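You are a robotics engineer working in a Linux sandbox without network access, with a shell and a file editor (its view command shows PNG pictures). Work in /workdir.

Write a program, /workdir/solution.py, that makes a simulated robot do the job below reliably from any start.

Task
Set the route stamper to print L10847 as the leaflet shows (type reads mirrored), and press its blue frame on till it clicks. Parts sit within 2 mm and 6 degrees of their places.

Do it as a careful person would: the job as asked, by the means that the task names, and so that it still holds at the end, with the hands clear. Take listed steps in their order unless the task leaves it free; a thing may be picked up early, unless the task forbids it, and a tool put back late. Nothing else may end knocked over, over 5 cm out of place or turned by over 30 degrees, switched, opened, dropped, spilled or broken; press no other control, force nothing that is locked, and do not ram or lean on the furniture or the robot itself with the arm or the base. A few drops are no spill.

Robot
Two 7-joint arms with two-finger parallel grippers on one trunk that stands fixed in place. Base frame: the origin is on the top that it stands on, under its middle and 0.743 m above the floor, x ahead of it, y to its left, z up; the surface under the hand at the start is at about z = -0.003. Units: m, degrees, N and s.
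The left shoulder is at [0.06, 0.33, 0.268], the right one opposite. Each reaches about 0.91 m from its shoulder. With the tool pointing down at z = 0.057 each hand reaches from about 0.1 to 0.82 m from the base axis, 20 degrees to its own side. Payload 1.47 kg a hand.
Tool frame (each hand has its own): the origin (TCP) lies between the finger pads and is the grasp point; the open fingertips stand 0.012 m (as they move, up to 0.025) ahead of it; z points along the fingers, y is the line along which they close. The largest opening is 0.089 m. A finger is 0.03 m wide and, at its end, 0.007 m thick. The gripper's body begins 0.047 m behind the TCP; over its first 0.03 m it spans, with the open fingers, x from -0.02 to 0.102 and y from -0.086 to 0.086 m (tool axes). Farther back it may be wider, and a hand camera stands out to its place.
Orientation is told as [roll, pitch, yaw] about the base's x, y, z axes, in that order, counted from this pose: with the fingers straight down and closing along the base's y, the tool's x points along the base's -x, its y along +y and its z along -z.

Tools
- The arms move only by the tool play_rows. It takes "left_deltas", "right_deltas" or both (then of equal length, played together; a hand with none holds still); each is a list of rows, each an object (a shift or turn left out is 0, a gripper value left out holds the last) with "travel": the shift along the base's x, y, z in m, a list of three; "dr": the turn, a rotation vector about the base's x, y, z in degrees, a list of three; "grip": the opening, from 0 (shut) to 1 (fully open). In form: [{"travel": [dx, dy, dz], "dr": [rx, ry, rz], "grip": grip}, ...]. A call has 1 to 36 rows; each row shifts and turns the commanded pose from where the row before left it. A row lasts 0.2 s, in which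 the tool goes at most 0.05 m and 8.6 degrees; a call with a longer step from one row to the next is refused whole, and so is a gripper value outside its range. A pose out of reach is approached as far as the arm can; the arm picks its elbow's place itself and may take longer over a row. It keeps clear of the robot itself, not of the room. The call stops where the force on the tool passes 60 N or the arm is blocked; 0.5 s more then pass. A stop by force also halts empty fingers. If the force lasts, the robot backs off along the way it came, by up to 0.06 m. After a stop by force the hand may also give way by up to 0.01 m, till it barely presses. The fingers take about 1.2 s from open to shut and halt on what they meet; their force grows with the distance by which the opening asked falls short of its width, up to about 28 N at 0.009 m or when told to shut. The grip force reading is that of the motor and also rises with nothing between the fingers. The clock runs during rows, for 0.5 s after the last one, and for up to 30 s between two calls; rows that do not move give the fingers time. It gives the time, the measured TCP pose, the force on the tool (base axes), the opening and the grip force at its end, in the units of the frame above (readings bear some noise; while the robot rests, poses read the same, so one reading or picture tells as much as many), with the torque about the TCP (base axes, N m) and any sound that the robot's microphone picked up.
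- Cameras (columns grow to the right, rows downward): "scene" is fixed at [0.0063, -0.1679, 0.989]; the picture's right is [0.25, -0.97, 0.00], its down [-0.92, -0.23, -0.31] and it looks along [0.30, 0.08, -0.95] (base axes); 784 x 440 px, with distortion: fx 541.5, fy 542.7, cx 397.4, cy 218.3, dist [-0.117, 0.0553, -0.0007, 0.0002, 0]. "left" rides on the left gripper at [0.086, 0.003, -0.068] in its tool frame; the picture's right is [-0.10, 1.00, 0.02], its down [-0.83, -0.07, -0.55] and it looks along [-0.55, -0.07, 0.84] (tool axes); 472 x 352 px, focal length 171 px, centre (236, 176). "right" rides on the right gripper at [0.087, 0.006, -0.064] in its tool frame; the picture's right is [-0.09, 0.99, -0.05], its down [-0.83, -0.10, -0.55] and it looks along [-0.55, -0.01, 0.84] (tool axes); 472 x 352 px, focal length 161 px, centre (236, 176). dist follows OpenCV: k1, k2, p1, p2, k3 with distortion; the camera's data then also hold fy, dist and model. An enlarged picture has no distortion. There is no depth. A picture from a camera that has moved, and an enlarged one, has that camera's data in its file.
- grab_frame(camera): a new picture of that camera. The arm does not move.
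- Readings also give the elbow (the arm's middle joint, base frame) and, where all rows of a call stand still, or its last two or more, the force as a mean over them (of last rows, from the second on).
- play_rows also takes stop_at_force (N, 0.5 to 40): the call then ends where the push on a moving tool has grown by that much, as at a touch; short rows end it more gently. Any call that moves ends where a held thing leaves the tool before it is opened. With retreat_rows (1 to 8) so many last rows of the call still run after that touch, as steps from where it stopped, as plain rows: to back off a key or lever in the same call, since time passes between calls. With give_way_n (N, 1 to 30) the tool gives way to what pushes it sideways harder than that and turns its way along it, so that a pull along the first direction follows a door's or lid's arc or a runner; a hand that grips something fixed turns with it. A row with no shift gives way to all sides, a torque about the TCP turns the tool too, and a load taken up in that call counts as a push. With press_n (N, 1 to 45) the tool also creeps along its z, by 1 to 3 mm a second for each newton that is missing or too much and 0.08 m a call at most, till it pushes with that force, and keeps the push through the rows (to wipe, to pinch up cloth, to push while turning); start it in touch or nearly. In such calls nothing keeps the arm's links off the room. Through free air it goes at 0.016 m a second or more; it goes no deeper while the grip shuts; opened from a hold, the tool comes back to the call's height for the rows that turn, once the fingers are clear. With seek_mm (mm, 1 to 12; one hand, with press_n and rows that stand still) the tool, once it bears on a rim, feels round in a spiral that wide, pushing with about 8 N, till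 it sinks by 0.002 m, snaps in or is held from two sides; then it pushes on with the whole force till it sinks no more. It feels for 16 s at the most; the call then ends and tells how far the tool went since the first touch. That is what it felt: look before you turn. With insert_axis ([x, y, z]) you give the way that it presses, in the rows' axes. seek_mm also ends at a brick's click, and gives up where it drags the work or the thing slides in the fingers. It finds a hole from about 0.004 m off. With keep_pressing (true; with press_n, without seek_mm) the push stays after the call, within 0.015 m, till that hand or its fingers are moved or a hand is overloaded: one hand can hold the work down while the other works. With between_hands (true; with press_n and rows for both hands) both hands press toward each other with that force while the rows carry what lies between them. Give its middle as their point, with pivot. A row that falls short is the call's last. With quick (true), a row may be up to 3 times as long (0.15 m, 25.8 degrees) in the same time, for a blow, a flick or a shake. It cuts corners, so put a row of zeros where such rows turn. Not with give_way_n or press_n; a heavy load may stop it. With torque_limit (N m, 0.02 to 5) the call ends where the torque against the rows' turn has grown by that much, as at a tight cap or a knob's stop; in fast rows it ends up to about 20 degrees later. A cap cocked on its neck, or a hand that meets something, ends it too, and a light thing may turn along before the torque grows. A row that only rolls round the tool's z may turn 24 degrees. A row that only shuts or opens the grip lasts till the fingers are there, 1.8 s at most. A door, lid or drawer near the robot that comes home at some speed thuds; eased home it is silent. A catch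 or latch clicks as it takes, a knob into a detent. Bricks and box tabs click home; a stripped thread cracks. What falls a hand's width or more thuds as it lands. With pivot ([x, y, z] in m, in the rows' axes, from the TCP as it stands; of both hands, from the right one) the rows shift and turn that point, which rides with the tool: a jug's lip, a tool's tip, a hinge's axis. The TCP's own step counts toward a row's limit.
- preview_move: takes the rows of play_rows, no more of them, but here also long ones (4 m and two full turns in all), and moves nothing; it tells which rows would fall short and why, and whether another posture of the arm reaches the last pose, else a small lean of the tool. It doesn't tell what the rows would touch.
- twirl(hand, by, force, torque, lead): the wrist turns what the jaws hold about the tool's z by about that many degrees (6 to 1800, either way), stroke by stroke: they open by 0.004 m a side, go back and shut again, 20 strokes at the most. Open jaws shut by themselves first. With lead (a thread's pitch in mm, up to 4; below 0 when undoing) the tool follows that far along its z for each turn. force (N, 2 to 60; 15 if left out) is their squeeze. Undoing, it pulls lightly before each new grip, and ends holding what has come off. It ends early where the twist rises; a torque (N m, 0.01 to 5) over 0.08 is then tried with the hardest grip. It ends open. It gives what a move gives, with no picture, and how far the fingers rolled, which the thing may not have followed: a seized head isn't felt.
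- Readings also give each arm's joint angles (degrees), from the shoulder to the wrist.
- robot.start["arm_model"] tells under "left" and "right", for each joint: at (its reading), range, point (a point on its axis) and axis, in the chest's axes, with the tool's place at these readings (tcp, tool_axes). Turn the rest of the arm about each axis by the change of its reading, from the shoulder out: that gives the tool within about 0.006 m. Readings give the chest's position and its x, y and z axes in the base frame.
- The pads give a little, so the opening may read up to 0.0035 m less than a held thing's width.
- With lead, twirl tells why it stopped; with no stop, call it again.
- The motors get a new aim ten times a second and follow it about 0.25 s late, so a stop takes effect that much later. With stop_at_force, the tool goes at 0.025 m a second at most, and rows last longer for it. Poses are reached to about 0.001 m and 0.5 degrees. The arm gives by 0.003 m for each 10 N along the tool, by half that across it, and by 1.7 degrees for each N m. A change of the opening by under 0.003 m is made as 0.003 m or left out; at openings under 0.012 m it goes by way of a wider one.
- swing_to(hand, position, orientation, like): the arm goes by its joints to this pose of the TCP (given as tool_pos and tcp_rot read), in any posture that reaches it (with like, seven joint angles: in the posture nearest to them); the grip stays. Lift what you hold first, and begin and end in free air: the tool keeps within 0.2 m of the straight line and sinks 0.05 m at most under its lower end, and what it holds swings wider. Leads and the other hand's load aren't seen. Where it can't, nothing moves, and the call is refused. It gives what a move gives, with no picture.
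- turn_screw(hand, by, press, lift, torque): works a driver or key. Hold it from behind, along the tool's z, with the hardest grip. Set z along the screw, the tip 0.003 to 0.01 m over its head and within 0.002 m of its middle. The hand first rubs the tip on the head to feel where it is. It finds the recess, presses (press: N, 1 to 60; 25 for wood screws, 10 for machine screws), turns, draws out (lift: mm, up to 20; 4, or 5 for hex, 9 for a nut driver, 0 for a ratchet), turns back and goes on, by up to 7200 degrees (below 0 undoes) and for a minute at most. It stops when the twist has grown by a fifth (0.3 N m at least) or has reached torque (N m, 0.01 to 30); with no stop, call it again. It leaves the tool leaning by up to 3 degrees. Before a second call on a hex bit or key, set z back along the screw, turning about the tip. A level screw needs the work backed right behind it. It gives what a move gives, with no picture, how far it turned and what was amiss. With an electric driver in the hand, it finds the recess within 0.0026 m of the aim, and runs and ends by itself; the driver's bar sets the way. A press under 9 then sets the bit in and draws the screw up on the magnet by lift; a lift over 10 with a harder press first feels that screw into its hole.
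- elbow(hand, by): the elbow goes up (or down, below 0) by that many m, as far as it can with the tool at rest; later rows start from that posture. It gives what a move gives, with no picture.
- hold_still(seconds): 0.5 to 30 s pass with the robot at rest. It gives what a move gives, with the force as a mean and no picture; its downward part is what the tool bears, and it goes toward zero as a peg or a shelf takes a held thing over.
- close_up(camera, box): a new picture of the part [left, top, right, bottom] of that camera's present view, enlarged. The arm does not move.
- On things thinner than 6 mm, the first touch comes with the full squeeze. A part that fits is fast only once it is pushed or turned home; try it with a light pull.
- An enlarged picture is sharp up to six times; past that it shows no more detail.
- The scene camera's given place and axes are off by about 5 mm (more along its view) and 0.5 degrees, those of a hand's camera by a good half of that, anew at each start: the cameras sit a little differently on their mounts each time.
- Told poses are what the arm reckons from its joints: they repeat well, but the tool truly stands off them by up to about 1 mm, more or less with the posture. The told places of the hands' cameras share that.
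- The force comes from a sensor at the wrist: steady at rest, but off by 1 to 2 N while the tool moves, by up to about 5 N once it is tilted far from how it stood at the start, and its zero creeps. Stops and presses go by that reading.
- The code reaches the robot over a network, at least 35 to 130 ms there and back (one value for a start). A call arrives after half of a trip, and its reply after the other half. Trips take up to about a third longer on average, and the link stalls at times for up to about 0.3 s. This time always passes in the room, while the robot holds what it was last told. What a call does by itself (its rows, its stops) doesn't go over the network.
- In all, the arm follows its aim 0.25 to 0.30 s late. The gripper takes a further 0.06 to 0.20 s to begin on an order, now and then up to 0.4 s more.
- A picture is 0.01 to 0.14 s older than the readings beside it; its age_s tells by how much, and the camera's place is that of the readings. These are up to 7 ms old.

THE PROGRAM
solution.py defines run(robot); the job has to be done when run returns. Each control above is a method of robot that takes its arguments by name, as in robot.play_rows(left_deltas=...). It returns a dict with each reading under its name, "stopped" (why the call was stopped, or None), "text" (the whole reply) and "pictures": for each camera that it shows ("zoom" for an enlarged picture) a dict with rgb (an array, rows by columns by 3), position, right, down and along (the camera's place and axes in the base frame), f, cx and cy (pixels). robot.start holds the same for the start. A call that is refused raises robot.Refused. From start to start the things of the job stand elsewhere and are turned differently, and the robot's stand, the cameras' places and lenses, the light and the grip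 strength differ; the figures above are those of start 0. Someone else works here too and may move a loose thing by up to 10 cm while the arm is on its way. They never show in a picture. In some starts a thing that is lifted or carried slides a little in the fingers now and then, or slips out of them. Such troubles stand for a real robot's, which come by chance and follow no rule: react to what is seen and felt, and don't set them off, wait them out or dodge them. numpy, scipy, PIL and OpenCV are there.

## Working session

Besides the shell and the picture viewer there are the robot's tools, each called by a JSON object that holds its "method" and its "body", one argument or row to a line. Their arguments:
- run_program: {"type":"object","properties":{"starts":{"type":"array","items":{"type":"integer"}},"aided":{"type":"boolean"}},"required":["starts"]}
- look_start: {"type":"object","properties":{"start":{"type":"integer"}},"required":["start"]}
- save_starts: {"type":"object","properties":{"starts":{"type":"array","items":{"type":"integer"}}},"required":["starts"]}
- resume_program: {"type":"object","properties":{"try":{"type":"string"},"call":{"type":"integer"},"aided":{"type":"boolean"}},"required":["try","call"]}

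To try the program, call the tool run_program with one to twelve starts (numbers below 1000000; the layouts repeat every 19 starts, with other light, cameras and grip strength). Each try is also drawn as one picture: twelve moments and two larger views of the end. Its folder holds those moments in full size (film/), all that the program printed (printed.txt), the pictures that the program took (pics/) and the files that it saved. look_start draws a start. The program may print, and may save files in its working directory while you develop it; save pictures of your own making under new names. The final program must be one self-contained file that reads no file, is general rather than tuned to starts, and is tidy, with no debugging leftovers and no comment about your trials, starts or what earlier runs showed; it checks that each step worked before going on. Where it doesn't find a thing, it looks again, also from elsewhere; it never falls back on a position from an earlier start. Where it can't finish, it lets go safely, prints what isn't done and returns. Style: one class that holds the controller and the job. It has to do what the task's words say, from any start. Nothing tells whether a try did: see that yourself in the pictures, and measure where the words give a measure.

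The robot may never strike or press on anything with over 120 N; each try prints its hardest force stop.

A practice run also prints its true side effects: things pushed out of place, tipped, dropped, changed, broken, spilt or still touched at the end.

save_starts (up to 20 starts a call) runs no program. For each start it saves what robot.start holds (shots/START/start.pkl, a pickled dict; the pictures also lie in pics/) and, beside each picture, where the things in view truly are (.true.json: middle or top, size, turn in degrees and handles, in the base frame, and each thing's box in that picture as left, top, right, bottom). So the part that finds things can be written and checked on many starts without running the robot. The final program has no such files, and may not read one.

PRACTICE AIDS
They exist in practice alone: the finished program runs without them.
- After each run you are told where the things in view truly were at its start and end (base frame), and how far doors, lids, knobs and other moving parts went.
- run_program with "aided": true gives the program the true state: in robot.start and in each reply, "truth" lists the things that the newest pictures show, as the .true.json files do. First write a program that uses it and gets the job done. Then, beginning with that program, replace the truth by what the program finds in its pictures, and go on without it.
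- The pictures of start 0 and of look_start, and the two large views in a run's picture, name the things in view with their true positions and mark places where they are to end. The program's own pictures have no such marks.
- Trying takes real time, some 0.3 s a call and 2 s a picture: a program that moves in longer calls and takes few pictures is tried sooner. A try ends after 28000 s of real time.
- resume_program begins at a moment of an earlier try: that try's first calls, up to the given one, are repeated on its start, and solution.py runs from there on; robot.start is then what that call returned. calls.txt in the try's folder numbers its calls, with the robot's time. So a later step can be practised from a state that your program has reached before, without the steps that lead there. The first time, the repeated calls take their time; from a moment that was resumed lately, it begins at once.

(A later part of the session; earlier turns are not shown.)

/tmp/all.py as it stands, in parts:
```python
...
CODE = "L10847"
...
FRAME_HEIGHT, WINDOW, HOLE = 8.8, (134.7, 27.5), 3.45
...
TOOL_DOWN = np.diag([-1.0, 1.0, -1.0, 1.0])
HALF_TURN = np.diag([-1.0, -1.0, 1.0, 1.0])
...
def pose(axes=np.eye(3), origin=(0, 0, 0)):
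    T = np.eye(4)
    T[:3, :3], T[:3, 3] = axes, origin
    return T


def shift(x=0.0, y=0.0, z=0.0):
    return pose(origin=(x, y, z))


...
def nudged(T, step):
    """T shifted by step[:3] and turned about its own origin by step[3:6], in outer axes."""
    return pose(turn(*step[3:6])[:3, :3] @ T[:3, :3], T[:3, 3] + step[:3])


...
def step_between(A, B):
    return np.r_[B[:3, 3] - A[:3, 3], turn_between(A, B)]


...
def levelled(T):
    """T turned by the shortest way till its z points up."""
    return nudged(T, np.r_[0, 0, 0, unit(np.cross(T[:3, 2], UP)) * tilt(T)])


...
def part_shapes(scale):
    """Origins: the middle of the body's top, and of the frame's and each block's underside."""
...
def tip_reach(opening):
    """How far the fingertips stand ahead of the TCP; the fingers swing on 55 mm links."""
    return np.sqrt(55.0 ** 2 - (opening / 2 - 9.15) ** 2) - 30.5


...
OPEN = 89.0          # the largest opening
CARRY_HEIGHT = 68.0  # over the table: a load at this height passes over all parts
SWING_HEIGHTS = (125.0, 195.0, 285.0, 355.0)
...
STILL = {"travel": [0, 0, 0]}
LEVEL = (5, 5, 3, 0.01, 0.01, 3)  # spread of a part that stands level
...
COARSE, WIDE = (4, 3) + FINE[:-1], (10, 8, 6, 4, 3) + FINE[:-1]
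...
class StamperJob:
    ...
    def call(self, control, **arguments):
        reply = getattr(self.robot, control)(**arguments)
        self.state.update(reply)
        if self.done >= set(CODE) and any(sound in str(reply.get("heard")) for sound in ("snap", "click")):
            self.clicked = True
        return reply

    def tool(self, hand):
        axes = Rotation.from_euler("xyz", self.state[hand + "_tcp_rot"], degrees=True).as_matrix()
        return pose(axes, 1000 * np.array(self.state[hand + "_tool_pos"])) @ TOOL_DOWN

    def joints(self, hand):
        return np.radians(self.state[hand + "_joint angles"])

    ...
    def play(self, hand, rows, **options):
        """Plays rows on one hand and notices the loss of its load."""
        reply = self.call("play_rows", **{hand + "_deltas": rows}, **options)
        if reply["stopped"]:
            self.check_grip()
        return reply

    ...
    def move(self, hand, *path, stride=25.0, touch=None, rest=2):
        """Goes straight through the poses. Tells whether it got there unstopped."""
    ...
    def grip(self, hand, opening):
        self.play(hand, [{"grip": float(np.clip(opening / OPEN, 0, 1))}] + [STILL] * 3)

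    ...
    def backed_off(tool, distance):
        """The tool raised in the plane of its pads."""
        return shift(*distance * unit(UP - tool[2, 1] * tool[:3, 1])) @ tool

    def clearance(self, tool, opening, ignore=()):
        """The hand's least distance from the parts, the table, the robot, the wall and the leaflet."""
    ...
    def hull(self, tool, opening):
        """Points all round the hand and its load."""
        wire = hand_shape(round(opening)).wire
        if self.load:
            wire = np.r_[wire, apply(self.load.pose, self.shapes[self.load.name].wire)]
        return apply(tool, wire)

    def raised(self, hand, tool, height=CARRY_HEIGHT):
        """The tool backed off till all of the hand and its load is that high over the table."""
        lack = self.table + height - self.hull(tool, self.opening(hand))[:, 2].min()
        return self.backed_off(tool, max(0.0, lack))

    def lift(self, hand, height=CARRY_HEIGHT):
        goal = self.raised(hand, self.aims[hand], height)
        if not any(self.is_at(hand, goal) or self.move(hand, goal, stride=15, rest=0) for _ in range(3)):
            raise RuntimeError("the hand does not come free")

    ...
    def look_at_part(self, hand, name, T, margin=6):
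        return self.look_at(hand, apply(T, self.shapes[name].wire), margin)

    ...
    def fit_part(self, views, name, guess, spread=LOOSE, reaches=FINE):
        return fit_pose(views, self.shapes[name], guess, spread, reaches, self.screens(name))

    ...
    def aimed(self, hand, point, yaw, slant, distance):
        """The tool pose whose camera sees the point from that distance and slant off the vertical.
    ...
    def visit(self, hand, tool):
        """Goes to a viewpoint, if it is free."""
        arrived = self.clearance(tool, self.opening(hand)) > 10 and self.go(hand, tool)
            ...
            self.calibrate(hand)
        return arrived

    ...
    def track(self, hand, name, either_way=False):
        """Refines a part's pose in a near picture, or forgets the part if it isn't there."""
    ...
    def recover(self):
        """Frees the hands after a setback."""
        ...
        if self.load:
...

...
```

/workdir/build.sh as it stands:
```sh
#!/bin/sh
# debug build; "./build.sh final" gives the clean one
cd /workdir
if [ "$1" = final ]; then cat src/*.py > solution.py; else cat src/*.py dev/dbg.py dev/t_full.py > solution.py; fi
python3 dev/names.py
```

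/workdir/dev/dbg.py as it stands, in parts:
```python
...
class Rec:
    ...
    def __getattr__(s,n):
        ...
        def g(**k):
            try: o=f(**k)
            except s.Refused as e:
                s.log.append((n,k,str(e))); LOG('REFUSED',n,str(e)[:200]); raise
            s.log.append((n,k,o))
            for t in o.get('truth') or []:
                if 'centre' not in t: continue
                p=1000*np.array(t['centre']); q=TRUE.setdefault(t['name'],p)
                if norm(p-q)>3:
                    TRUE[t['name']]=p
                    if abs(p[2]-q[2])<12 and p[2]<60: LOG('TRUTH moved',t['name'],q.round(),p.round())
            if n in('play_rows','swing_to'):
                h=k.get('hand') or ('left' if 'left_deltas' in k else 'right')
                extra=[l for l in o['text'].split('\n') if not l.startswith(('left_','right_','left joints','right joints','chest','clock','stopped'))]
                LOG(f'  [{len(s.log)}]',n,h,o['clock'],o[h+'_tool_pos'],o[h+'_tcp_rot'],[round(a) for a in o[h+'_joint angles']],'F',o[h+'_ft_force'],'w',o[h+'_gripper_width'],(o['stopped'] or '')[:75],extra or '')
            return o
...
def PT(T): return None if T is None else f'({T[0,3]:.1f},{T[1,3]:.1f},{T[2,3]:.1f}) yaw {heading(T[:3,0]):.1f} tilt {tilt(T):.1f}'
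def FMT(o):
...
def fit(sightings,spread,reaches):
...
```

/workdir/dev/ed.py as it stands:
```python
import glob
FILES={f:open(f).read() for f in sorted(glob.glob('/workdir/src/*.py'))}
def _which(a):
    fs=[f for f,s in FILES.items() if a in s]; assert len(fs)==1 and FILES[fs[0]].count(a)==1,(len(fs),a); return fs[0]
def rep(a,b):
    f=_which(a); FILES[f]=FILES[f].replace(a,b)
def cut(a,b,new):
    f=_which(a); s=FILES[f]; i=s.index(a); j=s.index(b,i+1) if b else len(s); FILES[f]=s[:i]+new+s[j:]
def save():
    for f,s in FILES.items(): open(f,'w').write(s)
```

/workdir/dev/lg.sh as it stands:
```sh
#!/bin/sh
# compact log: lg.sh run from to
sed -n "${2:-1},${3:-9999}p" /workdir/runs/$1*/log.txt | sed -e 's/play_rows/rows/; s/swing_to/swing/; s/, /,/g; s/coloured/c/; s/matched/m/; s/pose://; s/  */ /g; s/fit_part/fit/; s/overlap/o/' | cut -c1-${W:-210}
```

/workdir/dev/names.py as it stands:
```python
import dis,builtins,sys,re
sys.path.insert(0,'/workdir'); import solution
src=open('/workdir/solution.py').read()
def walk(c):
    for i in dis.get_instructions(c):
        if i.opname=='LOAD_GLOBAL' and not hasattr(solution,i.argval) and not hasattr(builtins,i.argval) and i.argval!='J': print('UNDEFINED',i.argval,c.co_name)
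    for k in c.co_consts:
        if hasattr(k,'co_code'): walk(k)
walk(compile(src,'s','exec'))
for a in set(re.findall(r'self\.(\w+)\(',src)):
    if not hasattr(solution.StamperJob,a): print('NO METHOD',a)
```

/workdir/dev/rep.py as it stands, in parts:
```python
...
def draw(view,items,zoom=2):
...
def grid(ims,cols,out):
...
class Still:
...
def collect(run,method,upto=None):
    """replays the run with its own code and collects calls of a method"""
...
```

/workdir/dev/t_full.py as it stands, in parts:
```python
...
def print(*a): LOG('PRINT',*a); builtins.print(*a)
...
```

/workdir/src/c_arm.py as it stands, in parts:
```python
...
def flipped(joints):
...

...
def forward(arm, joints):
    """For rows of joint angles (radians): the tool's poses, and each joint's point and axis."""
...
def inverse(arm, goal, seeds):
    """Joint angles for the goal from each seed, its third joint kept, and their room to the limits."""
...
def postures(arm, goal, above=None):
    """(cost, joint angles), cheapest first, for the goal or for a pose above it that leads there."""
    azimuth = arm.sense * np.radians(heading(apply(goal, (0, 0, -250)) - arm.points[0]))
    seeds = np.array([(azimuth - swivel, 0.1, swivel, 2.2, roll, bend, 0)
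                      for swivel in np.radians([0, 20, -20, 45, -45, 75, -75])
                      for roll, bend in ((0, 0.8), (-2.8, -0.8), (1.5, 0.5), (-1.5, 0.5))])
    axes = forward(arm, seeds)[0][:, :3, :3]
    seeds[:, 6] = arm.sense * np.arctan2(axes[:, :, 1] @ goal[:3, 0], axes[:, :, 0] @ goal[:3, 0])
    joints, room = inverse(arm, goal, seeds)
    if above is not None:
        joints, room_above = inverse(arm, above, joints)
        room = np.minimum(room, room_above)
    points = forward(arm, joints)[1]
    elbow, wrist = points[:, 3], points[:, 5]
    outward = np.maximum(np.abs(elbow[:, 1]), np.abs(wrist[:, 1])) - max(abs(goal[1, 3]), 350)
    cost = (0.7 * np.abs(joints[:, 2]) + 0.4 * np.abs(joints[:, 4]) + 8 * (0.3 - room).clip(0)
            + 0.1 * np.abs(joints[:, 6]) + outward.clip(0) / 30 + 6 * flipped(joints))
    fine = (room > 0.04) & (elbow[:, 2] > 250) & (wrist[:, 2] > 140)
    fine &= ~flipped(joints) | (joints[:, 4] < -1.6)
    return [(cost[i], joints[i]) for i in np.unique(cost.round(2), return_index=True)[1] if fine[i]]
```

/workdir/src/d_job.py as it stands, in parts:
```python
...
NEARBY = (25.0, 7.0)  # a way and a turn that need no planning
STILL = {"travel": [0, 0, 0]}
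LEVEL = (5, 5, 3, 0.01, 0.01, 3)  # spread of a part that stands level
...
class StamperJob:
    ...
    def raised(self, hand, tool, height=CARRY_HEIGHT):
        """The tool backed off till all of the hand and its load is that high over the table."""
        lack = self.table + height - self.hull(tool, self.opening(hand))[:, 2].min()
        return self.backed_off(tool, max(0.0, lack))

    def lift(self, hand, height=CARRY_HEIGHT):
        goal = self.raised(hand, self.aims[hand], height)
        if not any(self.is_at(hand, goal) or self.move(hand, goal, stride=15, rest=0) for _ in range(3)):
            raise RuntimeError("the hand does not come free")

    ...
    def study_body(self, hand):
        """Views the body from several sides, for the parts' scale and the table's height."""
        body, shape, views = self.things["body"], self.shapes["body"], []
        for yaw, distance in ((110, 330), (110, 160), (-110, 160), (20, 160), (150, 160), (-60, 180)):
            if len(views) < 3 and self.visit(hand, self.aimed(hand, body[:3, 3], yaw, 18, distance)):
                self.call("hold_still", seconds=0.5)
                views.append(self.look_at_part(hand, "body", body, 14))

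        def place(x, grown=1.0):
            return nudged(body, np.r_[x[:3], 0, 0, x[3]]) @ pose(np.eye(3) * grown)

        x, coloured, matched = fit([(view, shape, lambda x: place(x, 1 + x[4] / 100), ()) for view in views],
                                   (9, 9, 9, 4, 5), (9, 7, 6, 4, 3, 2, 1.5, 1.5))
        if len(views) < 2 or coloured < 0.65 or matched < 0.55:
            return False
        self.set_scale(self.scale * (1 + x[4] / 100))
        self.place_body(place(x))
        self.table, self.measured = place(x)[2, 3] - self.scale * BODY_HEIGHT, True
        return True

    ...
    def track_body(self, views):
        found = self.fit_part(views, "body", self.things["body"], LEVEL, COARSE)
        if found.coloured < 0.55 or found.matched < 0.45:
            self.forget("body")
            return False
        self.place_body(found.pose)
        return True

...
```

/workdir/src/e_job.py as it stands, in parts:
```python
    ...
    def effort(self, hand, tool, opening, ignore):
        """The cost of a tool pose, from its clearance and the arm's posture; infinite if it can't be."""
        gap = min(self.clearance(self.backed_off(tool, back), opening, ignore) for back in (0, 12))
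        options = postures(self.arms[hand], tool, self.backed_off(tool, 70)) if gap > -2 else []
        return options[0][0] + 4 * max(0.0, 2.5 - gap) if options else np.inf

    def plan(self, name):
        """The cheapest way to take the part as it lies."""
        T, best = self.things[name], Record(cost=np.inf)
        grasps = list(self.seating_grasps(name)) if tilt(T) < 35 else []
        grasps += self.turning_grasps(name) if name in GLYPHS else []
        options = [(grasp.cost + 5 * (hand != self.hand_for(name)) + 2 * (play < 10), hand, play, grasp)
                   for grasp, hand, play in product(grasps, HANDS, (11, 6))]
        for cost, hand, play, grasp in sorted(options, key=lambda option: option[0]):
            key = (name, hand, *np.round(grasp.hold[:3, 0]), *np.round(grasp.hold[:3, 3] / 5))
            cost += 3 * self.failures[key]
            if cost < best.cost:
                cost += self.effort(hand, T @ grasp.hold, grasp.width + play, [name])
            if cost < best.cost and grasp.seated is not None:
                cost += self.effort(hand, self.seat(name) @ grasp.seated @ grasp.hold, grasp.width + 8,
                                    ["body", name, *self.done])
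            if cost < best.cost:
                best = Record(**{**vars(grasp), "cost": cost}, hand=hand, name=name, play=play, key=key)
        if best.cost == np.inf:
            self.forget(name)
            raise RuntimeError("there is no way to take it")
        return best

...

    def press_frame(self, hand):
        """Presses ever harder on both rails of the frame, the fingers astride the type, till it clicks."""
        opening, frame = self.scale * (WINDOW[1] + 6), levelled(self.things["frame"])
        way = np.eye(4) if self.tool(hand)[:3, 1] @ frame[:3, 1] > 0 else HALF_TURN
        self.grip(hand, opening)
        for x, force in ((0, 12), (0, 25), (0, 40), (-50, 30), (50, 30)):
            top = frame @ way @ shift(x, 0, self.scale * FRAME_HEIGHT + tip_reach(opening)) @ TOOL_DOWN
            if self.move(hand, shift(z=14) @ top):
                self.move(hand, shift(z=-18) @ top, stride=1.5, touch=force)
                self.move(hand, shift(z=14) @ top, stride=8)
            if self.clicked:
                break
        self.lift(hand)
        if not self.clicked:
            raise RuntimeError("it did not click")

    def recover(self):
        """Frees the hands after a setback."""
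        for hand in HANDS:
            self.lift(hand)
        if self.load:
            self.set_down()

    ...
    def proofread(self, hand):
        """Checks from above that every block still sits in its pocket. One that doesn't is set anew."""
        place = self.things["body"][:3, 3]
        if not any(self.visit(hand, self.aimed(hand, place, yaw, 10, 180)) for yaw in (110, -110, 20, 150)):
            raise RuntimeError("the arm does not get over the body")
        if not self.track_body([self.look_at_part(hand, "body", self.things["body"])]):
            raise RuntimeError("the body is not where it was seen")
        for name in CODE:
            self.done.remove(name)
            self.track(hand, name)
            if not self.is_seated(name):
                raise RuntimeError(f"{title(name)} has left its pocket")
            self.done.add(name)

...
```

```bash
cd /workdir && W=260 dev/lg.sh 017_start2 328 390 | uniq -c | cut -c7-
```

```text
1 is_seated 7 -> True
1  [216] swing right 241.8 [0.3027,-0.3166,0.2638] [0.2,7.9,-63.1] [-2,-45,-1,148,6,81,-121] F [0.3,-0.4,0.4] w 0.0888 
1  fit [[1.19,0.39,0.05,-0.23,-0.12,0.08],0.80,0.80]
2 fit frame -> {(201.3,-381.9,6.0) yaw -101.3 tilt 3.0 c:0.84 m:0.84}
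1 fit frame -> {(201.6,-381.7,6.7) yaw -101.3 tilt 0.0 c:0.77 m:0.77}
1 spot_frame right -> (201.3,-381.9,6.0) yaw -101.3 tilt 3.0
1 plan frame -> {hold:(-22.0,0.0,24.1) yaw 0.0 tilt 180.0 width:50.31 cost:6.42 hand:left name:frame}
1  [221] swing right 244.8 [0.33,-0.4002,0.3305] [0.0,0.2,-90.4] [-14,-39,0,134,0,85,-104] F [0.4,-1.2,0.4] w 0.0888 
3 REFUSED swing it found no way there; nothing moved
1  [225] swing left 247.6 [0.3299,0.1646,0.3202] [0.0,-0.1,148.6] [5,-34,20,131,11,82,-12] F [0.1,0.3,-0.3] w 0.0319 
3 REFUSED swing it found no way there; nothing moved
1 PRINT Setback with the frame: the arm does not get there.
1 plan frame -> {hold:(-22.0,0.0,24.1) yaw 180.0 tilt 180.0 width:50.31 cost:6.45 hand:left name:frame}
3 REFUSED swing it found no way there; nothing moved
1  [232] swing left 250.2 [0.3299,0.1647,0.3202] [0.1,0.0,148.5] [5,-34,20,131,11,82,-12] F [0.2,0.4,-0.2] w 0.0319 
3 REFUSED swing it found no way there; nothing moved
1 PRINT Setback with the frame: the arm does not get there.
1 plan frame -> {hold:(-45.0,0.0,24.1) yaw 180.0 tilt 180.0 width:50.31 cost:7.36 hand:left name:frame}
1  [236] swing left 255.8 [0.2168,-0.3397,0.1424] [-2.8,-0.6,-101.2] [75,52,2,53,1,75,155] F [0.2,0.5,-0.4] w 0.0323 
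1  [237] rows left 257.4 [0.2141,-0.3384,0.0851] [-2.9,-0.6,-101.2] [75,54,2,60,2,67,154] F [0.2,0.2,-0.4] w 0.0319 
1 fit frame -> {(202.3,-382.1,7.7) yaw -101.2 tilt 0.4 c:0.78 m:0.78}
1 fit frame -> {(202.3,-382.2,7.7) yaw -101.2 tilt 0.5 c:0.78 m:0.78}
1 fit frame -> {(202.4,-382.0,7.9) yaw -101.3 tilt 0.0 c:0.77 m:0.77}
1 plan frame -> {hold:(-45.0,0.0,24.1) yaw 180.0 tilt 180.0 width:50.31 cost:7.35 hand:left name:frame}
1 is_seated frame -> False
1  [240] rows left 261.2 [0.2141,-0.3384,0.0853] [-2.9,-0.6,-101.2] [75,54,2,60,2,67,154] F [0.1,0.3,-0.3] w 0.0611 
1  [241] rows left 262.4 [0.2113,-0.3378,0.0811] [0.2,-0.1,-101.2] [77,53,0,62,0,65,156] F [0.3,0.1,-0.4] w 0.0611 
1  [242] rows left 265.0 [0.2116,-0.3381,0.048] [0.2,-0.1,-101.2] [77,55,0,64,0,61,156] F [0.1,0.1,-0.3] w 0.0611 ["left hand out of reach,approached as far as the arm can: row 10 (row 10: the arm would meet the robot's body; short by 0.004 m and 0.0 degrees)"]
1 forget frame -> None
1 PRINT Setback with the frame: the fingers met something.
1  [243] rows left 266.3 [0.2107,-0.3376,0.0807] [0.2,-0.1,-101.2] [77,53,0,63,0,64,156] F [0.2,0.2,-0.5] w 0.0611 
1  [244] rows left 267.6 [0.211,-0.3375,0.1369] [0.1,-0.1,-101.2] [77,50,0,58,0,72,156] F [0.2,0.2,-0.8] w 0.0611 
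1  [245] swing left 273.2 [0.3303,0.2501,0.3296] [-0.1,-0.2,90.0] [-15,-42,21,133,14,87,-90] F [0.2,0.2,-0.1] w 0.0611 
1  [246] swing right 274.5 [0.1974,-0.3985,0.263] [0.3,7.9,-90.0] [-36,-66,-1,156,6,95,-126] F [0.8,-1.0,0.1] w 0.0888 
1  fit [[1.09,0.44,-0.01,-0.28,-0.08,0.11],0.87,0.87]
1 fit frame -> {(202.9,-381.3,5.4) yaw -101.4 tilt 2.7 c:0.83 m:0.83}
1 fit frame -> {(203.6,-381.4,5.4) yaw -101.4 tilt 5.8 c:0.78 m:0.78}
1 fit frame -> {(202.8,-381.5,7.2) yaw -101.4 tilt 0.0 c:0.75 m:0.75}
1 spot_frame right -> (202.8,-381.5,7.2) yaw -101.4 tilt 0.0
1 plan frame -> {hold:(-45.0,0.0,24.1) yaw -0.0 tilt 180.0 width:50.31 cost:7.38 hand:left name:frame}
1  [251] swing right 278.2 [0.3306,-0.3995,0.3302] [-0.1,0.0,-89.9] [-14,-39,0,134,0,85,-105] F [0.3,-1.1,0.1] w 0.0888 
1 REFUSED swing it found no way there; nothing moved
1  [253] swing left 282.0 [0.212,-0.3376,0.1378] [0.0,0.1,78.7] [66,52,20,57,-16,73,-17] F [0.1,0.1,-0.3] w 0.0611 
1  [254] rows left 284.5 [0.2115,-0.3369,0.08] [0.0,0.0,78.7] [66,54,20,62,-18,66,-16] F [0.1,0.1,-0.1] w 0.0611 
1 fit frame -> {(202.5,-382.8,7.7) yaw -101.2 tilt 2.2 c:0.71 m:0.71}
1 fit frame -> {(202.5,-382.8,7.7) yaw -101.2 tilt 2.3 c:0.71 m:0.71}
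1 fit frame -> {(202.5,-382.7,8.0) yaw -101.3 tilt 0.0 c:0.65 m:0.65}
1 plan frame -> {hold:(-45.0,0.0,24.1) yaw -0.0 tilt 180.0 width:50.31 cost:7.38 hand:left name:frame}
1 is_seated frame -> False
1  [257] rows left 287.6 [0.2116,-0.3371,0.0804] [0.0,0.1,78.7] [66,54,20,62,-18,66,-16] F [0.2,0.3,-0.2] w 0.0611 
1  [258] rows left 288.9 [0.2115,-0.3385,0.0811] [0.0,0.1,78.7] [66,55,20,61,-18,66,-16] F [0.3,0.3,-0.2] w 0.0611 
1  [259] rows left 291.5 [0.2115,-0.3387,0.047] [0.0,0.0,78.7] [66,57,19,62,-18,63,-16] F [0.2,0.3,-0.3] w 0.0611 ["left hand out of reach,approached as far as the arm can: row 10 (row 10: the arm would meet the robot's body; short by 0.004 m and 0.0 degrees)"]
1 forget frame -> None
1 PRINT Setback with the frame: the fingers met something.
```

```bash
cd /workdir && cat > /tmp/a.py <<'E'
exec(open('dev/rep.py').read())
calls=collect('017_start5','swing',51)
c=calls[-4]; j=c.job; j.state=c.state; h,goal,then=c.a; j.aims[h]=j.tool(h)
print(h,PT(goal),PT(then))
for height in SWING_HEIGHTS:
    end=j.raised(h,goal,height); o=postures(j.arms[h],then,end); print(height,PT(end),len(o),round(j.clearance(end,89)))
    for cst,q in o[:2]:
        st=j.raised(h,j.aims[h],height); first=inverse(j.arms[h],st,[j.joints(h)])[0][0]
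        print('  ',np.degrees(q).round(),[round(j.clearance(T,89)) for T in forward(j.arms[h],np.linspace(first,q,8))[0]])
calls=collect('017_start0','track_body',252)
ims=[]
for c in calls[-2:]:
    j=c.job
    for v in c.a[0]: ims.append(draw(v,[(j.shapes['body'],c.things['body'])]+[(j.shapes[n],c.things[n]) for n in CODE][:0],1))
grid(ims,2,'v/a.png')
E
python3 /tmp/a.py
```

```text
Traceback (most recent call last):
  File "/tmp/a.py", line 3, in <module>
    c=calls[-4]; j=c.job; j.state=c.state; h,goal,then=c.a; j.aims[h]=j.tool(h)
                                           ^^^^^^^^^^^
ValueError: not enough values to unpack (expected 3, got 2)
```

View /workdir/v/a.png

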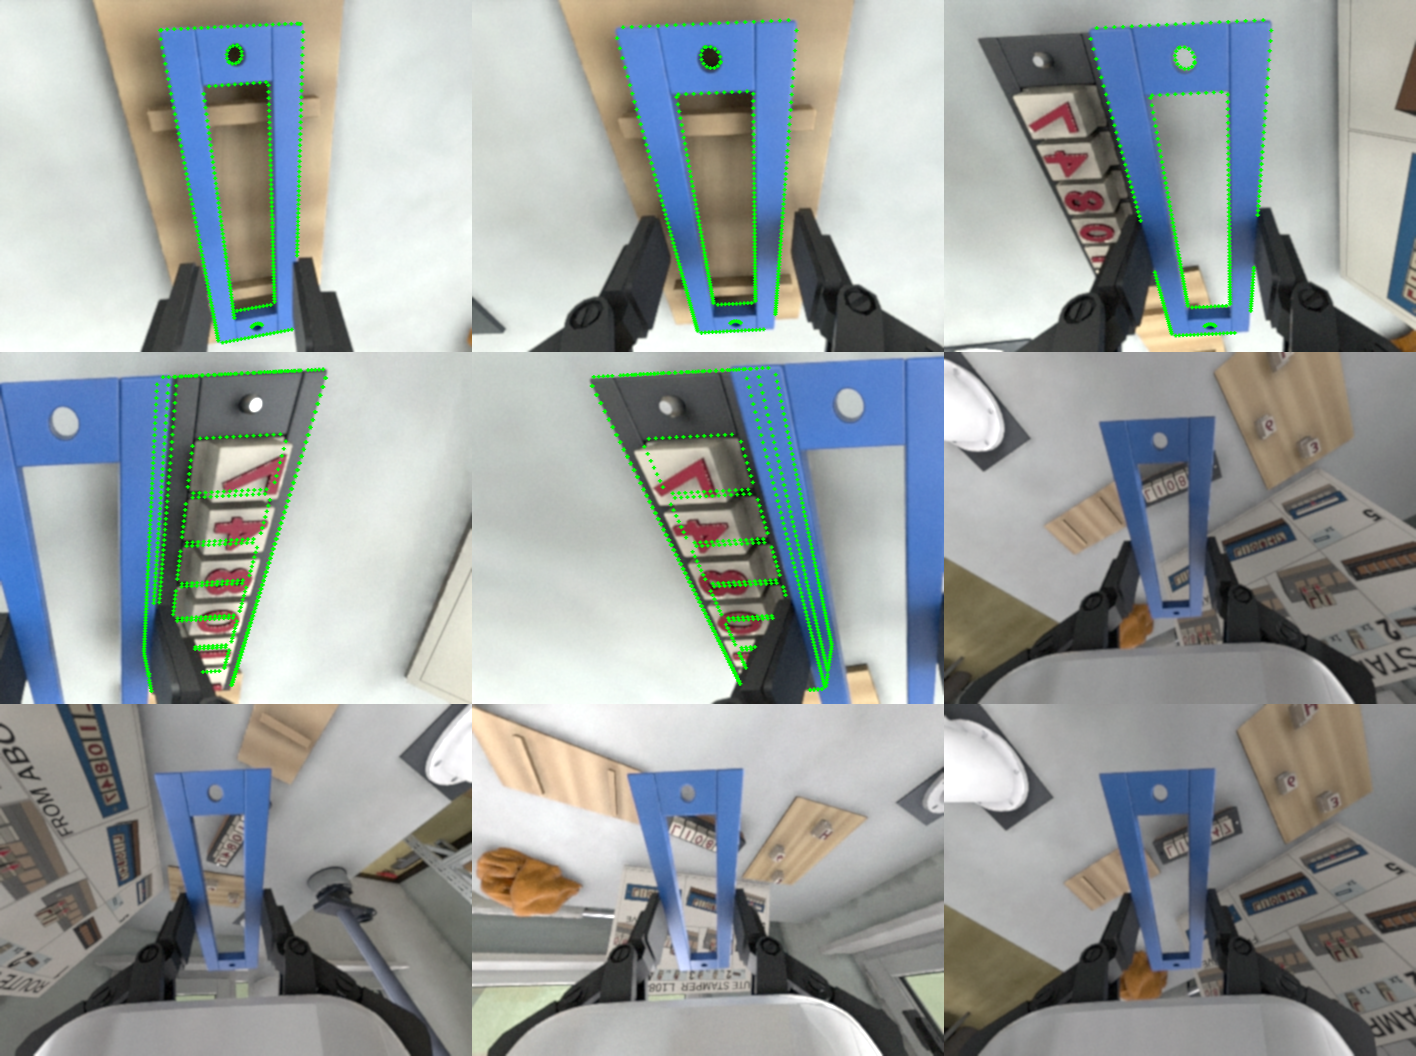

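```bash
cd /workdir && sed -i 's/^c=calls\[-4\]/c=[c for c in calls if len(c.a)==3][-1]/' /tmp/a.py && rm v/a.png && python3 /tmp/a.py
```

```text
left (393.5,298.5,85.5) yaw 40.9 tilt 162.5 (402.2,289.4,37.5) yaw 40.9 tilt 162.5
125.0 (383.5,309.1,141.1) yaw 40.9 tilt 162.5 8 -1
   [ -6. -22.   0. 155.  24.  48.  20.] [91, 73, 62, 53, 55, 62, 28, -1]
   [-26. -23.  20. 154.  33.  52.  13.] [91, 73, 61, 52, 53, 67, 31, -1]
195.0 (371.3,322.0,208.8) yaw 40.9 tilt 162.5 10 -14
   [-33. -33.  20. 149.  31.  68.  13.] [91, 77, 70, 65, 69, 58, 20, -14]
   [-10. -31.   0. 150.  20.  63.  23.] [91, 77, 71, 66, 71, 53, 17, -14]
285.0 (355.6,338.6,295.9) yaw 40.9 tilt 162.5 7 -14
   [-43. -39.  20. 138.  29.  86.  11.] [91, 81, 80, 79, 85, 43, 4, -14]
   [-15. -37.   0. 139.  18.  80.  23.] [91, 82, 81, 80, 84, 42, 4, -14]
355.0 (343.4,351.5,363.6) yaw 40.9 tilt 162.5 6 -14
   [-51. -40.  20. 127.  29.  99.   8.] [103, 95, 95, 97, 73, 30, -3, -14]
   [-19. -37.   0. 128.  17.  91.  23.] [103, 96, 97, 99, 76, 33, -2, -14]
```

View /workdir/v/a.png

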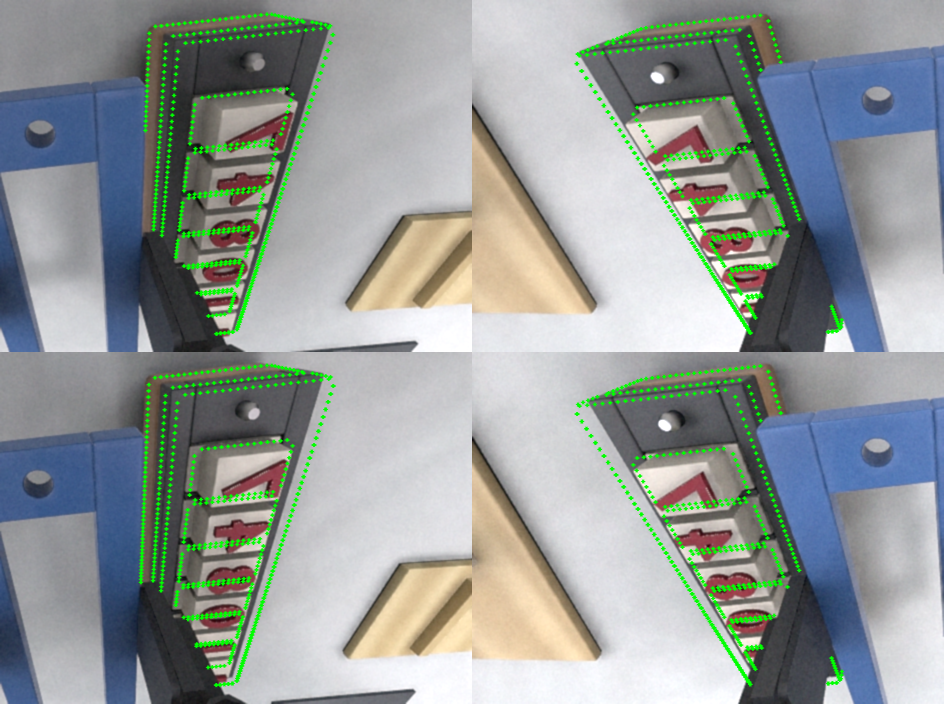

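```bash
cd /workdir && cat > /tmp/a.py <<'E'
exec(open('dev/rep.py').read())
for n in (0,2,3,4,5): print(n,Still(n).true['route stamper body'])
calls=collect('017_start0','track_body',300)
ims=[]
for c in calls[-5:]:
    j=c.job; j.things=c.things
    for R in ((4,3,2,1.2,.7,.5),(4,3,2,1.5,1.2,1.2)):
        f=j.fit_part(c.a[0],'body',c.things['body'],LEVEL,R); print(len(c.a[0]),PT(c.things['body']),FMT(f))
    if len(c.a[0])==2 and len(ims)<2:
        for v in c.a[0]: ims.append(draw(v,[(j.shapes['body'],f.pose)]+[(j.shapes[n],f.pose@inv(c.things['body'])@c.things[n]) for n in CODE],2))
grid(ims,2,'v/a.png')
E
python3 /tmp/a.py; grep -h "^scale" runs/014*/log.txt runs/017*/log.txt; grep "fit \[" runs/017_start0/log.txt
```

```text
0 {'name': 'route stamper body', 'centre': [0.331, -0.159, 0.02], 'size': [0.175, 0.053, 0.046], 'yaw': -179.0, 'tilt': 0, 'foot_top_z': [-0.003, 0.043], 'box': [211, 57, 248, 152]}
2 {'name': 'route stamper body', 'centre': [0.229, -0.151, 0.014], 'size': [0.167, 0.05, 0.044], 'yaw': -92.0, 'tilt': 0, 'foot_top_z': [-0.008, 0.036]}
3 {'name': 'route stamper body', 'centre': [0.325, -0.055, 0.019], 'size': [0.169, 0.051, 0.044], 'yaw': -95.0, 'tilt': 0, 'foot_top_z': [-0.003, 0.041], 'box': [183, 61, 275, 97]}
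4 {'name': 'route stamper body', 'centre': [0.363, -0.074, 0.012], 'size': [0.16, 0.048, 0.042], 'yaw': -125.0, 'tilt': 0, 'foot_top_z': [-0.009, 0.033], 'box': [210, 0, 323, 88]}
5 {'name': 'route stamper body', 'centre': [0.288, -0.064, 0.014], 'size': [0.169, 0.051, 0.045], 'yaw': -80.0, 'tilt': 0, 'foot_top_z': [-0.008, 0.036], 'box': [213, 0, 337, 60]}
1 (334.7,-160.0,37.6) yaw -178.5 tilt 0.0 {pose:(332.4,-160.3,38.1) yaw -178.5 tilt 0.0 coloured:0.99 matched:0.78}
1 (334.7,-160.0,37.6) yaw -178.5 tilt 0.0 {pose:(332.4,-160.3,38.1) yaw -178.5 tilt 0.0 coloured:1.00 matched:0.79}
2 (332.4,-160.3,38.1) yaw -178.5 tilt 0.0 {pose:(333.3,-160.8,35.6) yaw -178.2 tilt 0.0 coloured:0.43 matched:0.56}
2 (332.4,-160.3,38.1) yaw -178.5 tilt 0.0 {pose:(333.1,-160.7,35.6) yaw -178.2 tilt 0.0 coloured:0.51 matched:0.58}
2 (332.6,-159.9,41.4) yaw -178.5 tilt 0.0 {pose:(333.0,-160.2,35.5) yaw -178.5 tilt 0.0 coloured:0.26 matched:0.47}
2 (332.6,-159.9,41.4) yaw -178.5 tilt 0.0 {pose:(333.0,-160.2,35.5) yaw -178.6 tilt 0.0 coloured:0.40 matched:0.56}
2 (332.8,-159.8,41.3) yaw -178.6 tilt 0.0 {pose:(332.9,-160.2,35.9) yaw -178.7 tilt 0.0 coloured:0.26 matched:0.46}
2 (332.8,-159.8,41.3) yaw -178.6 tilt 0.0 {pose:(332.9,-160.2,35.9) yaw -178.6 tilt 0.0 coloured:0.43 matched:0.59}
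2 (332.9,-159.9,41.2) yaw -178.5 tilt 0.0 {pose:(332.7,-159.9,35.3) yaw -178.8 tilt 0.0 coloured:0.57 matched:0.45}
2 (332.9,-159.9,41.2) yaw -178.5 tilt 0.0 {pose:(332.7,-159.9,35.3) yaw -178.8 tilt 0.0 coloured:0.78 matched:0.67}
scale 166.10403153531018 table -7.136285583033569
scale 167.62492768655517 table -2.773506525255222
scale 159.44231543859445 table -9.610607213246706
scale 171.8146755372128 table 0.7427088386802652
scale 166.39740724206985 table -7.4628610191907185
scale 169.01133236299748 table -8.667759835430203
    fit [[-1.63, 0.56, 3.01, -0.03, 0.12, 0.03],0.80,0.80]
    fit [[1.37, -0.1, 5.76, -0.35, 0.11, 0.23],0.81,0.81]
    fit [[-1.63, 0.47, 3.04, -0.01, 0.1, -0.0],0.81,0.81]
    fit [[-1.61, 0.69, 3.19, 0.02, 0.04, 0.04],0.77,0.77]
    fit [[-1.64, 0.56, 3.1, -0.02, 0.09, 0.01],0.81,0.81]
    fit [[-1.62, 0.49, 3.19, -0.03, 0.05, 0.0],0.78,0.78]
    fit [[-1.62, 0.49, 3.18, -0.03, 0.08, -0.01],0.81,0.81]
    fit [[1.46, -0.12, 5.8, -0.31, 0.07, 0.27],0.69,0.69]
    fit [[1.54, -0.23, 5.78, -0.29, 0.09, 0.23],0.89,0.89]
```

View /workdir/v/a.png

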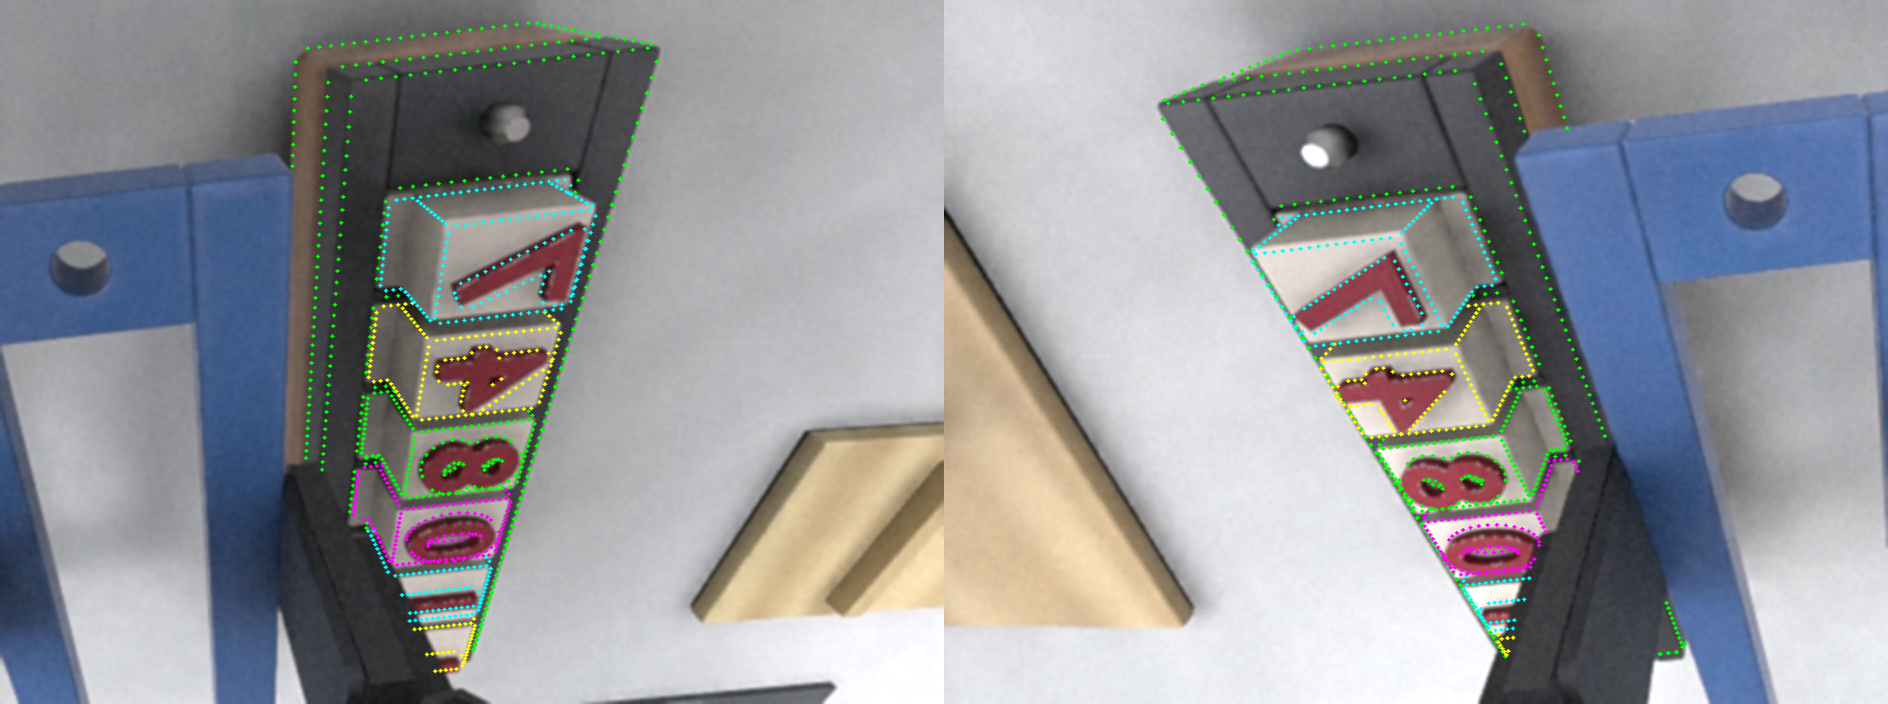

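```bash
cd /workdir && W=150 dev/lg.sh 017_start0 1 22; cat > /tmp/a.py <<'E'
exec(open('dev/rep.py').read())
import types
ims=[]
for run in ('017_start0','014_start3','017_start2','014_start4','017_start5'):
    calls=collect(run,'study_body',45); i0=calls[-1].i; body=calls[-1].things['body']
    views=[c.out for c in collect(run,'look_at_part',45) if c.i>=i0 and c.a[1]=='body'][:3]
    pickle.dump((body,views),open(f'/tmp/sb_{run}.pkl','wb'))
    shape=part_shapes(1)['body']
    def place(x, grown=1.0): return nudged(body, np.r_[x[:3], 0, 0, x[3]]) @ pose(np.eye(3) * grown)
    x,c,m=fit([(view, shape, lambda x: place(x, 1 + x[4] / 100), ()) for view in views],(9, 9, 9, 4, 5), (9, 7, 6, 4, 3, 2, 1.5, 1.5))
    print(run,[v.pose[:3,3].round().tolist() for v in views],PT(place(x)),round(172*(1+x[4]/100),1),round(c,2),round(m,2))
    if run=='017_start0':
        sh=part_shapes(1+x[4]/100)['body']; ims=[draw(v,[(sh,place(x))],1) for v in views]
grid(ims,3,'v/a.png')
E
python3 /tmp/a.py
```

```text
 fit [[-1.63,0.56,3.01,-0.03,0.12,0.03],0.80,0.80]
 fit [[1.37,-0.1,5.76,-0.35,0.11,0.23],0.81,0.81]
 [9] swing right 3.8 [0.3297,-0.4,0.3297] [0.0,0.0,-90.3] [-15,-39,0,134,0,85,-104] F [-0.1,-0.1,0.2] w 0.0888 
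 [10] swing left 6.0 [0.3179,-0.0885,0.2672] [-0.1,7.9,9.7] [53,5,2,104,7,74,-117] F [-0.1,0.1,0.0] w 0.0888 
 fit [[-1.63,0.47,3.04,-0.01,0.1,-0.0],0.81,0.81]
spot_body left -> (331.3,-157.7,41.4) yaw -178.6 tilt 0.0
 [15] swing left 7.8 [0.3148,-0.1615,0.2887] [0.2,0.0,9.3] [58,15,5,88,-1,77,-107] F [0.1,0.2,0.1] w 0.0888 
 fit [[-1.61,0.69,3.19,0.02,0.04,0.04],0.77,0.77]
 [20] swing left 11.2 [0.3656,-0.1552,0.1367] [0.1,0.0,9.3] [54,25,5,99,-2,56,-111] F [0.1,-0.1,0.0] w 0.0888 
 [21] rows left 12.4 [0.366,-0.1546,0.1269] [0.1,0.0,9.3] [56,26,2,100,-1,55,-112] F [0.0,0.2,-0.1] w 0.0888 
 fit [[-1.64,0.56,3.1,-0.02,0.09,0.01],0.81,0.81]
 [26] rows left 14.6 [0.3659,-0.1545,0.1367] [0.0,0.0,9.3] [56,25,2,100,-1,56,-112] F [0.2,0.1,-0.1] w 0.0888 
 [27] swing left 19.8 [0.3065,-0.1823,0.1366] [0.1,0.0,-131.1] [64,24,0,101,0,55,113] F [0.1,-0.2,0.1] w 0.0888 
 [28] rows left 21.0 [0.3065,-0.1824,0.1275] [0.1,0.0,-131.1] [64,24,0,102,0,54,113] F [0.3,0.0,0.2] w 0.0888 
 fit [[-1.62,0.49,3.19,-0.03,0.05,0.0],0.78,0.78]
study_body left -> True
 [33] rows left 23.9 [0.3061,-0.1818,0.1371] [0.1,0.0,-131.1] [64,24,0,101,0,55,113] F [0.3,0.2,-0.2] w 0.0888 
 [34] swing left 29.5 [0.315,0.1465,0.2682] [-0.1,8.1,31.5] [6,-31,20,136,17,78,-130] F [-0.1,0.2,0.1] w 0.0888 
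 fit [[-1.62,0.49,3.18,-0.03,0.08,-0.01],0.81,0.81]
read_block -> {(234.1,4.3,7.3) yaw -119.9 tilt 16.8 c:0.92 m:0.88 name:0 o:0.92}
read_block -> {(309.1,7.1,10.7) yaw 6.4 tilt 0.3 c:1.00 m:0.95 name:7 o:0.87}
read_block -> {(293.0,77.7,11.2) yaw -100.4 tilt 0.5 c:0.90 m:0.80 name:H o:0.86}
017_start0 [[232.0, -173.0, 355.0], [283.0, -166.0, 193.0], [364.0, -121.0, 194.0]] (331.6,-159.3,38.4) yaw -178.5 tilt 0.0 171.8 0.77 0.78
014_start3 [[229.0, -81.0, 341.0], [280.0, -67.0, 179.0], [356.0, -15.0, 179.0]] (325.1,-55.5,34.0) yaw -95.3 tilt 0.0 167.6 0.84 0.83
017_start2 [[127.0, -151.0, 334.0], [179.0, -151.0, 172.0], [266.0, -122.0, 171.0]] (228.5,-150.8,29.0) yaw -92.3 tilt 0.0 166.4 0.8 0.87
014_start4 [[191.0, -22.0, 315.0], [239.0, -39.0, 153.0]] (289.3,-55.0,25.7) yaw -126.3 tilt 0.0 158.9 0.8 0.86
017_start5 [[188.0, -81.0, 336.0], [240.0, -71.0, 175.0], [321.0, -25.0, 175.0]] (288.9,-63.8,28.4) yaw -79.9 tilt 0.0 169.0 0.78 0.86
```

View /workdir/v/a.png

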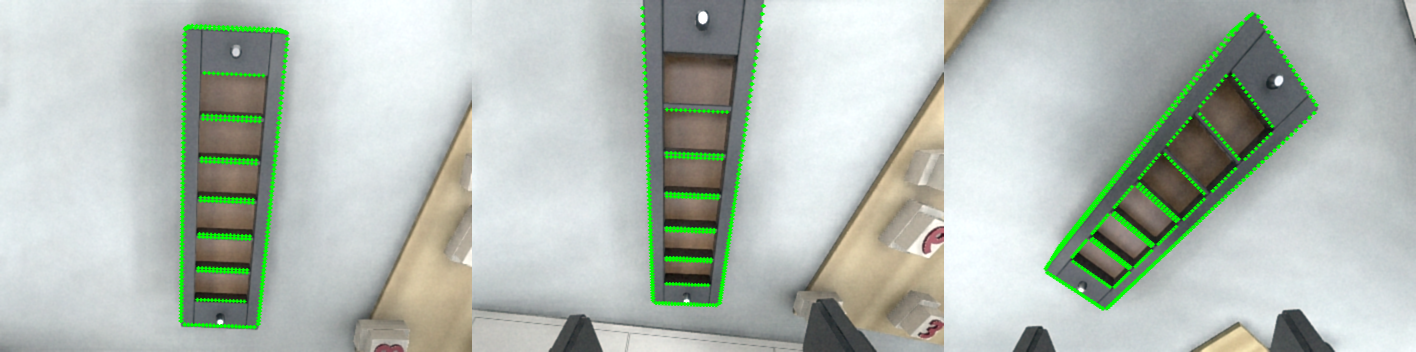

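```bash
cd /workdir && cat > /tmp/e.py <<'E'
exec(open('/workdir/dev/ed.py').read())
cut('''        """Views the body from several sides''',"        def place(x, grown",'''        """Views the body from both ends of a side step, for the parts' scale and the table's height."""
        body, shape = self.things["body"], self.shapes["body"]
        for yaw in VIEW_YAWS:
            tools = [self.aimed(hand, body[:3, 3], yaw, 22, 190) @ shift(y=aside) for aside in (-70, 70)]
            views = []
            for tool in tools if all(self.clearance(tool, OPEN) > 10 for tool in tools) else ():
                if self.visit(hand, tool):
                    self.call("hold_still", seconds=0.5)
                    views.append(self.look_at_part(hand, "body", body, 14))
            if len(views) == 2:
                break
        else:
            return False

''')
rep("if len(views) < 2 or coloured < 0.65","if coloured < 0.65")
rep("for yaw in (110, -110, 20, 150)):","for yaw in VIEW_YAWS):")
rep("STILL = {","VIEW_YAWS = (110, -110, 20, 150, -60, 65)\nSTILL = {")
cut('''        """The tool backed off till all''',"    def lift(self",'''        """The tool backed off, then raised, till all of the hand and its load is that high over the table."""
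        low = self.hull(tool, self.opening(hand))[:, 2].min() - self.table
        return shift(z=max(0.0, height - max(low, CARRY_HEIGHT))) @ self.backed_off(tool, max(0.0, CARRY_HEIGHT - low))

''')
rep('''        options = postures(self.arms[hand], tool, self.backed_off(tool, 70)) if gap > -2 else []
''','''        above = shift(z=60) @ self.backed_off(tool, 55)
        free = gap > -2 and self.clearance(above, OPEN) > 10
        options = postures(self.arms[hand], tool, above) if free else []
''')
rep("+ outward.clip(0) / 30 + 6 * flipped(joints))","+ outward.clip(0) / 30 + 6 * flipped(joints)\n            + 15 * (1.4 - joints[:, 3]).clip(0))")
rep("            cost += 3 * self.failures[key]\n","            cost += sum(count * (3 if failed == key else 1.5) for failed, count in self.failures.items()\n                        if failed[:5] == key[:5])\n")
rep('''        found = self.fit_part(views, "body", self.things["body"], LEVEL, COARSE)
''','''        found = self.fit_part(views, "body", self.things["body"], LEVEL, (6, 4, 3, 2, 1.2, 1, 1))
''')
cut("    def press_frame(self","    def recover(self",'''    def press(self, hand, tool):
        """Presses down from that pose, ever harder, till a click is heard or the force is at its limit."""
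        self.move(hand, shift(z=-6) @ tool, stride=2, touch=4)
        for _ in range(14):
            if self.state[hand + "_ft_force"][2] > (8 if self.clicked else MOST_FORCE):
                break
            step = np.r_[np.round(step_between(self.tool(hand), tool)[:2], 1), -2.5]  # the arm gives sideways too
            self.aims[hand] = shift(*step) @ self.aims[hand]
            if self.play(hand, [{"travel": (step / 1000).tolist()}, STILL])["stopped"]:
                self.aims[hand] = self.tool(hand)
        self.move(hand, tool, stride=6, rest=0)
        self.lift(hand)

    def press_frame(self, hand):
        """Presses on both rails of the frame, the fingers astride the type: in its middle, else at its ends."""
        opening = self.scale * (WINDOW[1] + 6)
        for x in (0, -50, 50):
            frame = levelled(self.things["frame"])
            way = np.eye(4) if self.tool(hand)[:3, 1] @ frame[:3, 1] > 0 else HALF_TURN
            tool = frame @ way @ shift(x, 0, self.scale * FRAME_HEIGHT + tip_reach(opening)) @ TOOL_DOWN
            self.grip(hand, opening)
            if self.move(hand, shift(z=14) @ tool):
                self.press(hand, tool)
            self.track(hand, "frame")
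            if self.clicked:
                return
        raise RuntimeError("it did not click")

''')
rep("STILL = {","MOST_FORCE = 47.0    # N\nSTILL = {")
save()
E
python3 /tmp/e.py && sed -i 's/if abs(p\[2\]-q\[2\])<12 and p\[2\]<60:/if abs(p[2]-q[2])<12 and max(p[2],q[2])<TRUE["route stamper body"][2]+8:/' dev/dbg.py && ./build.sh
```

```text
(no output)
```

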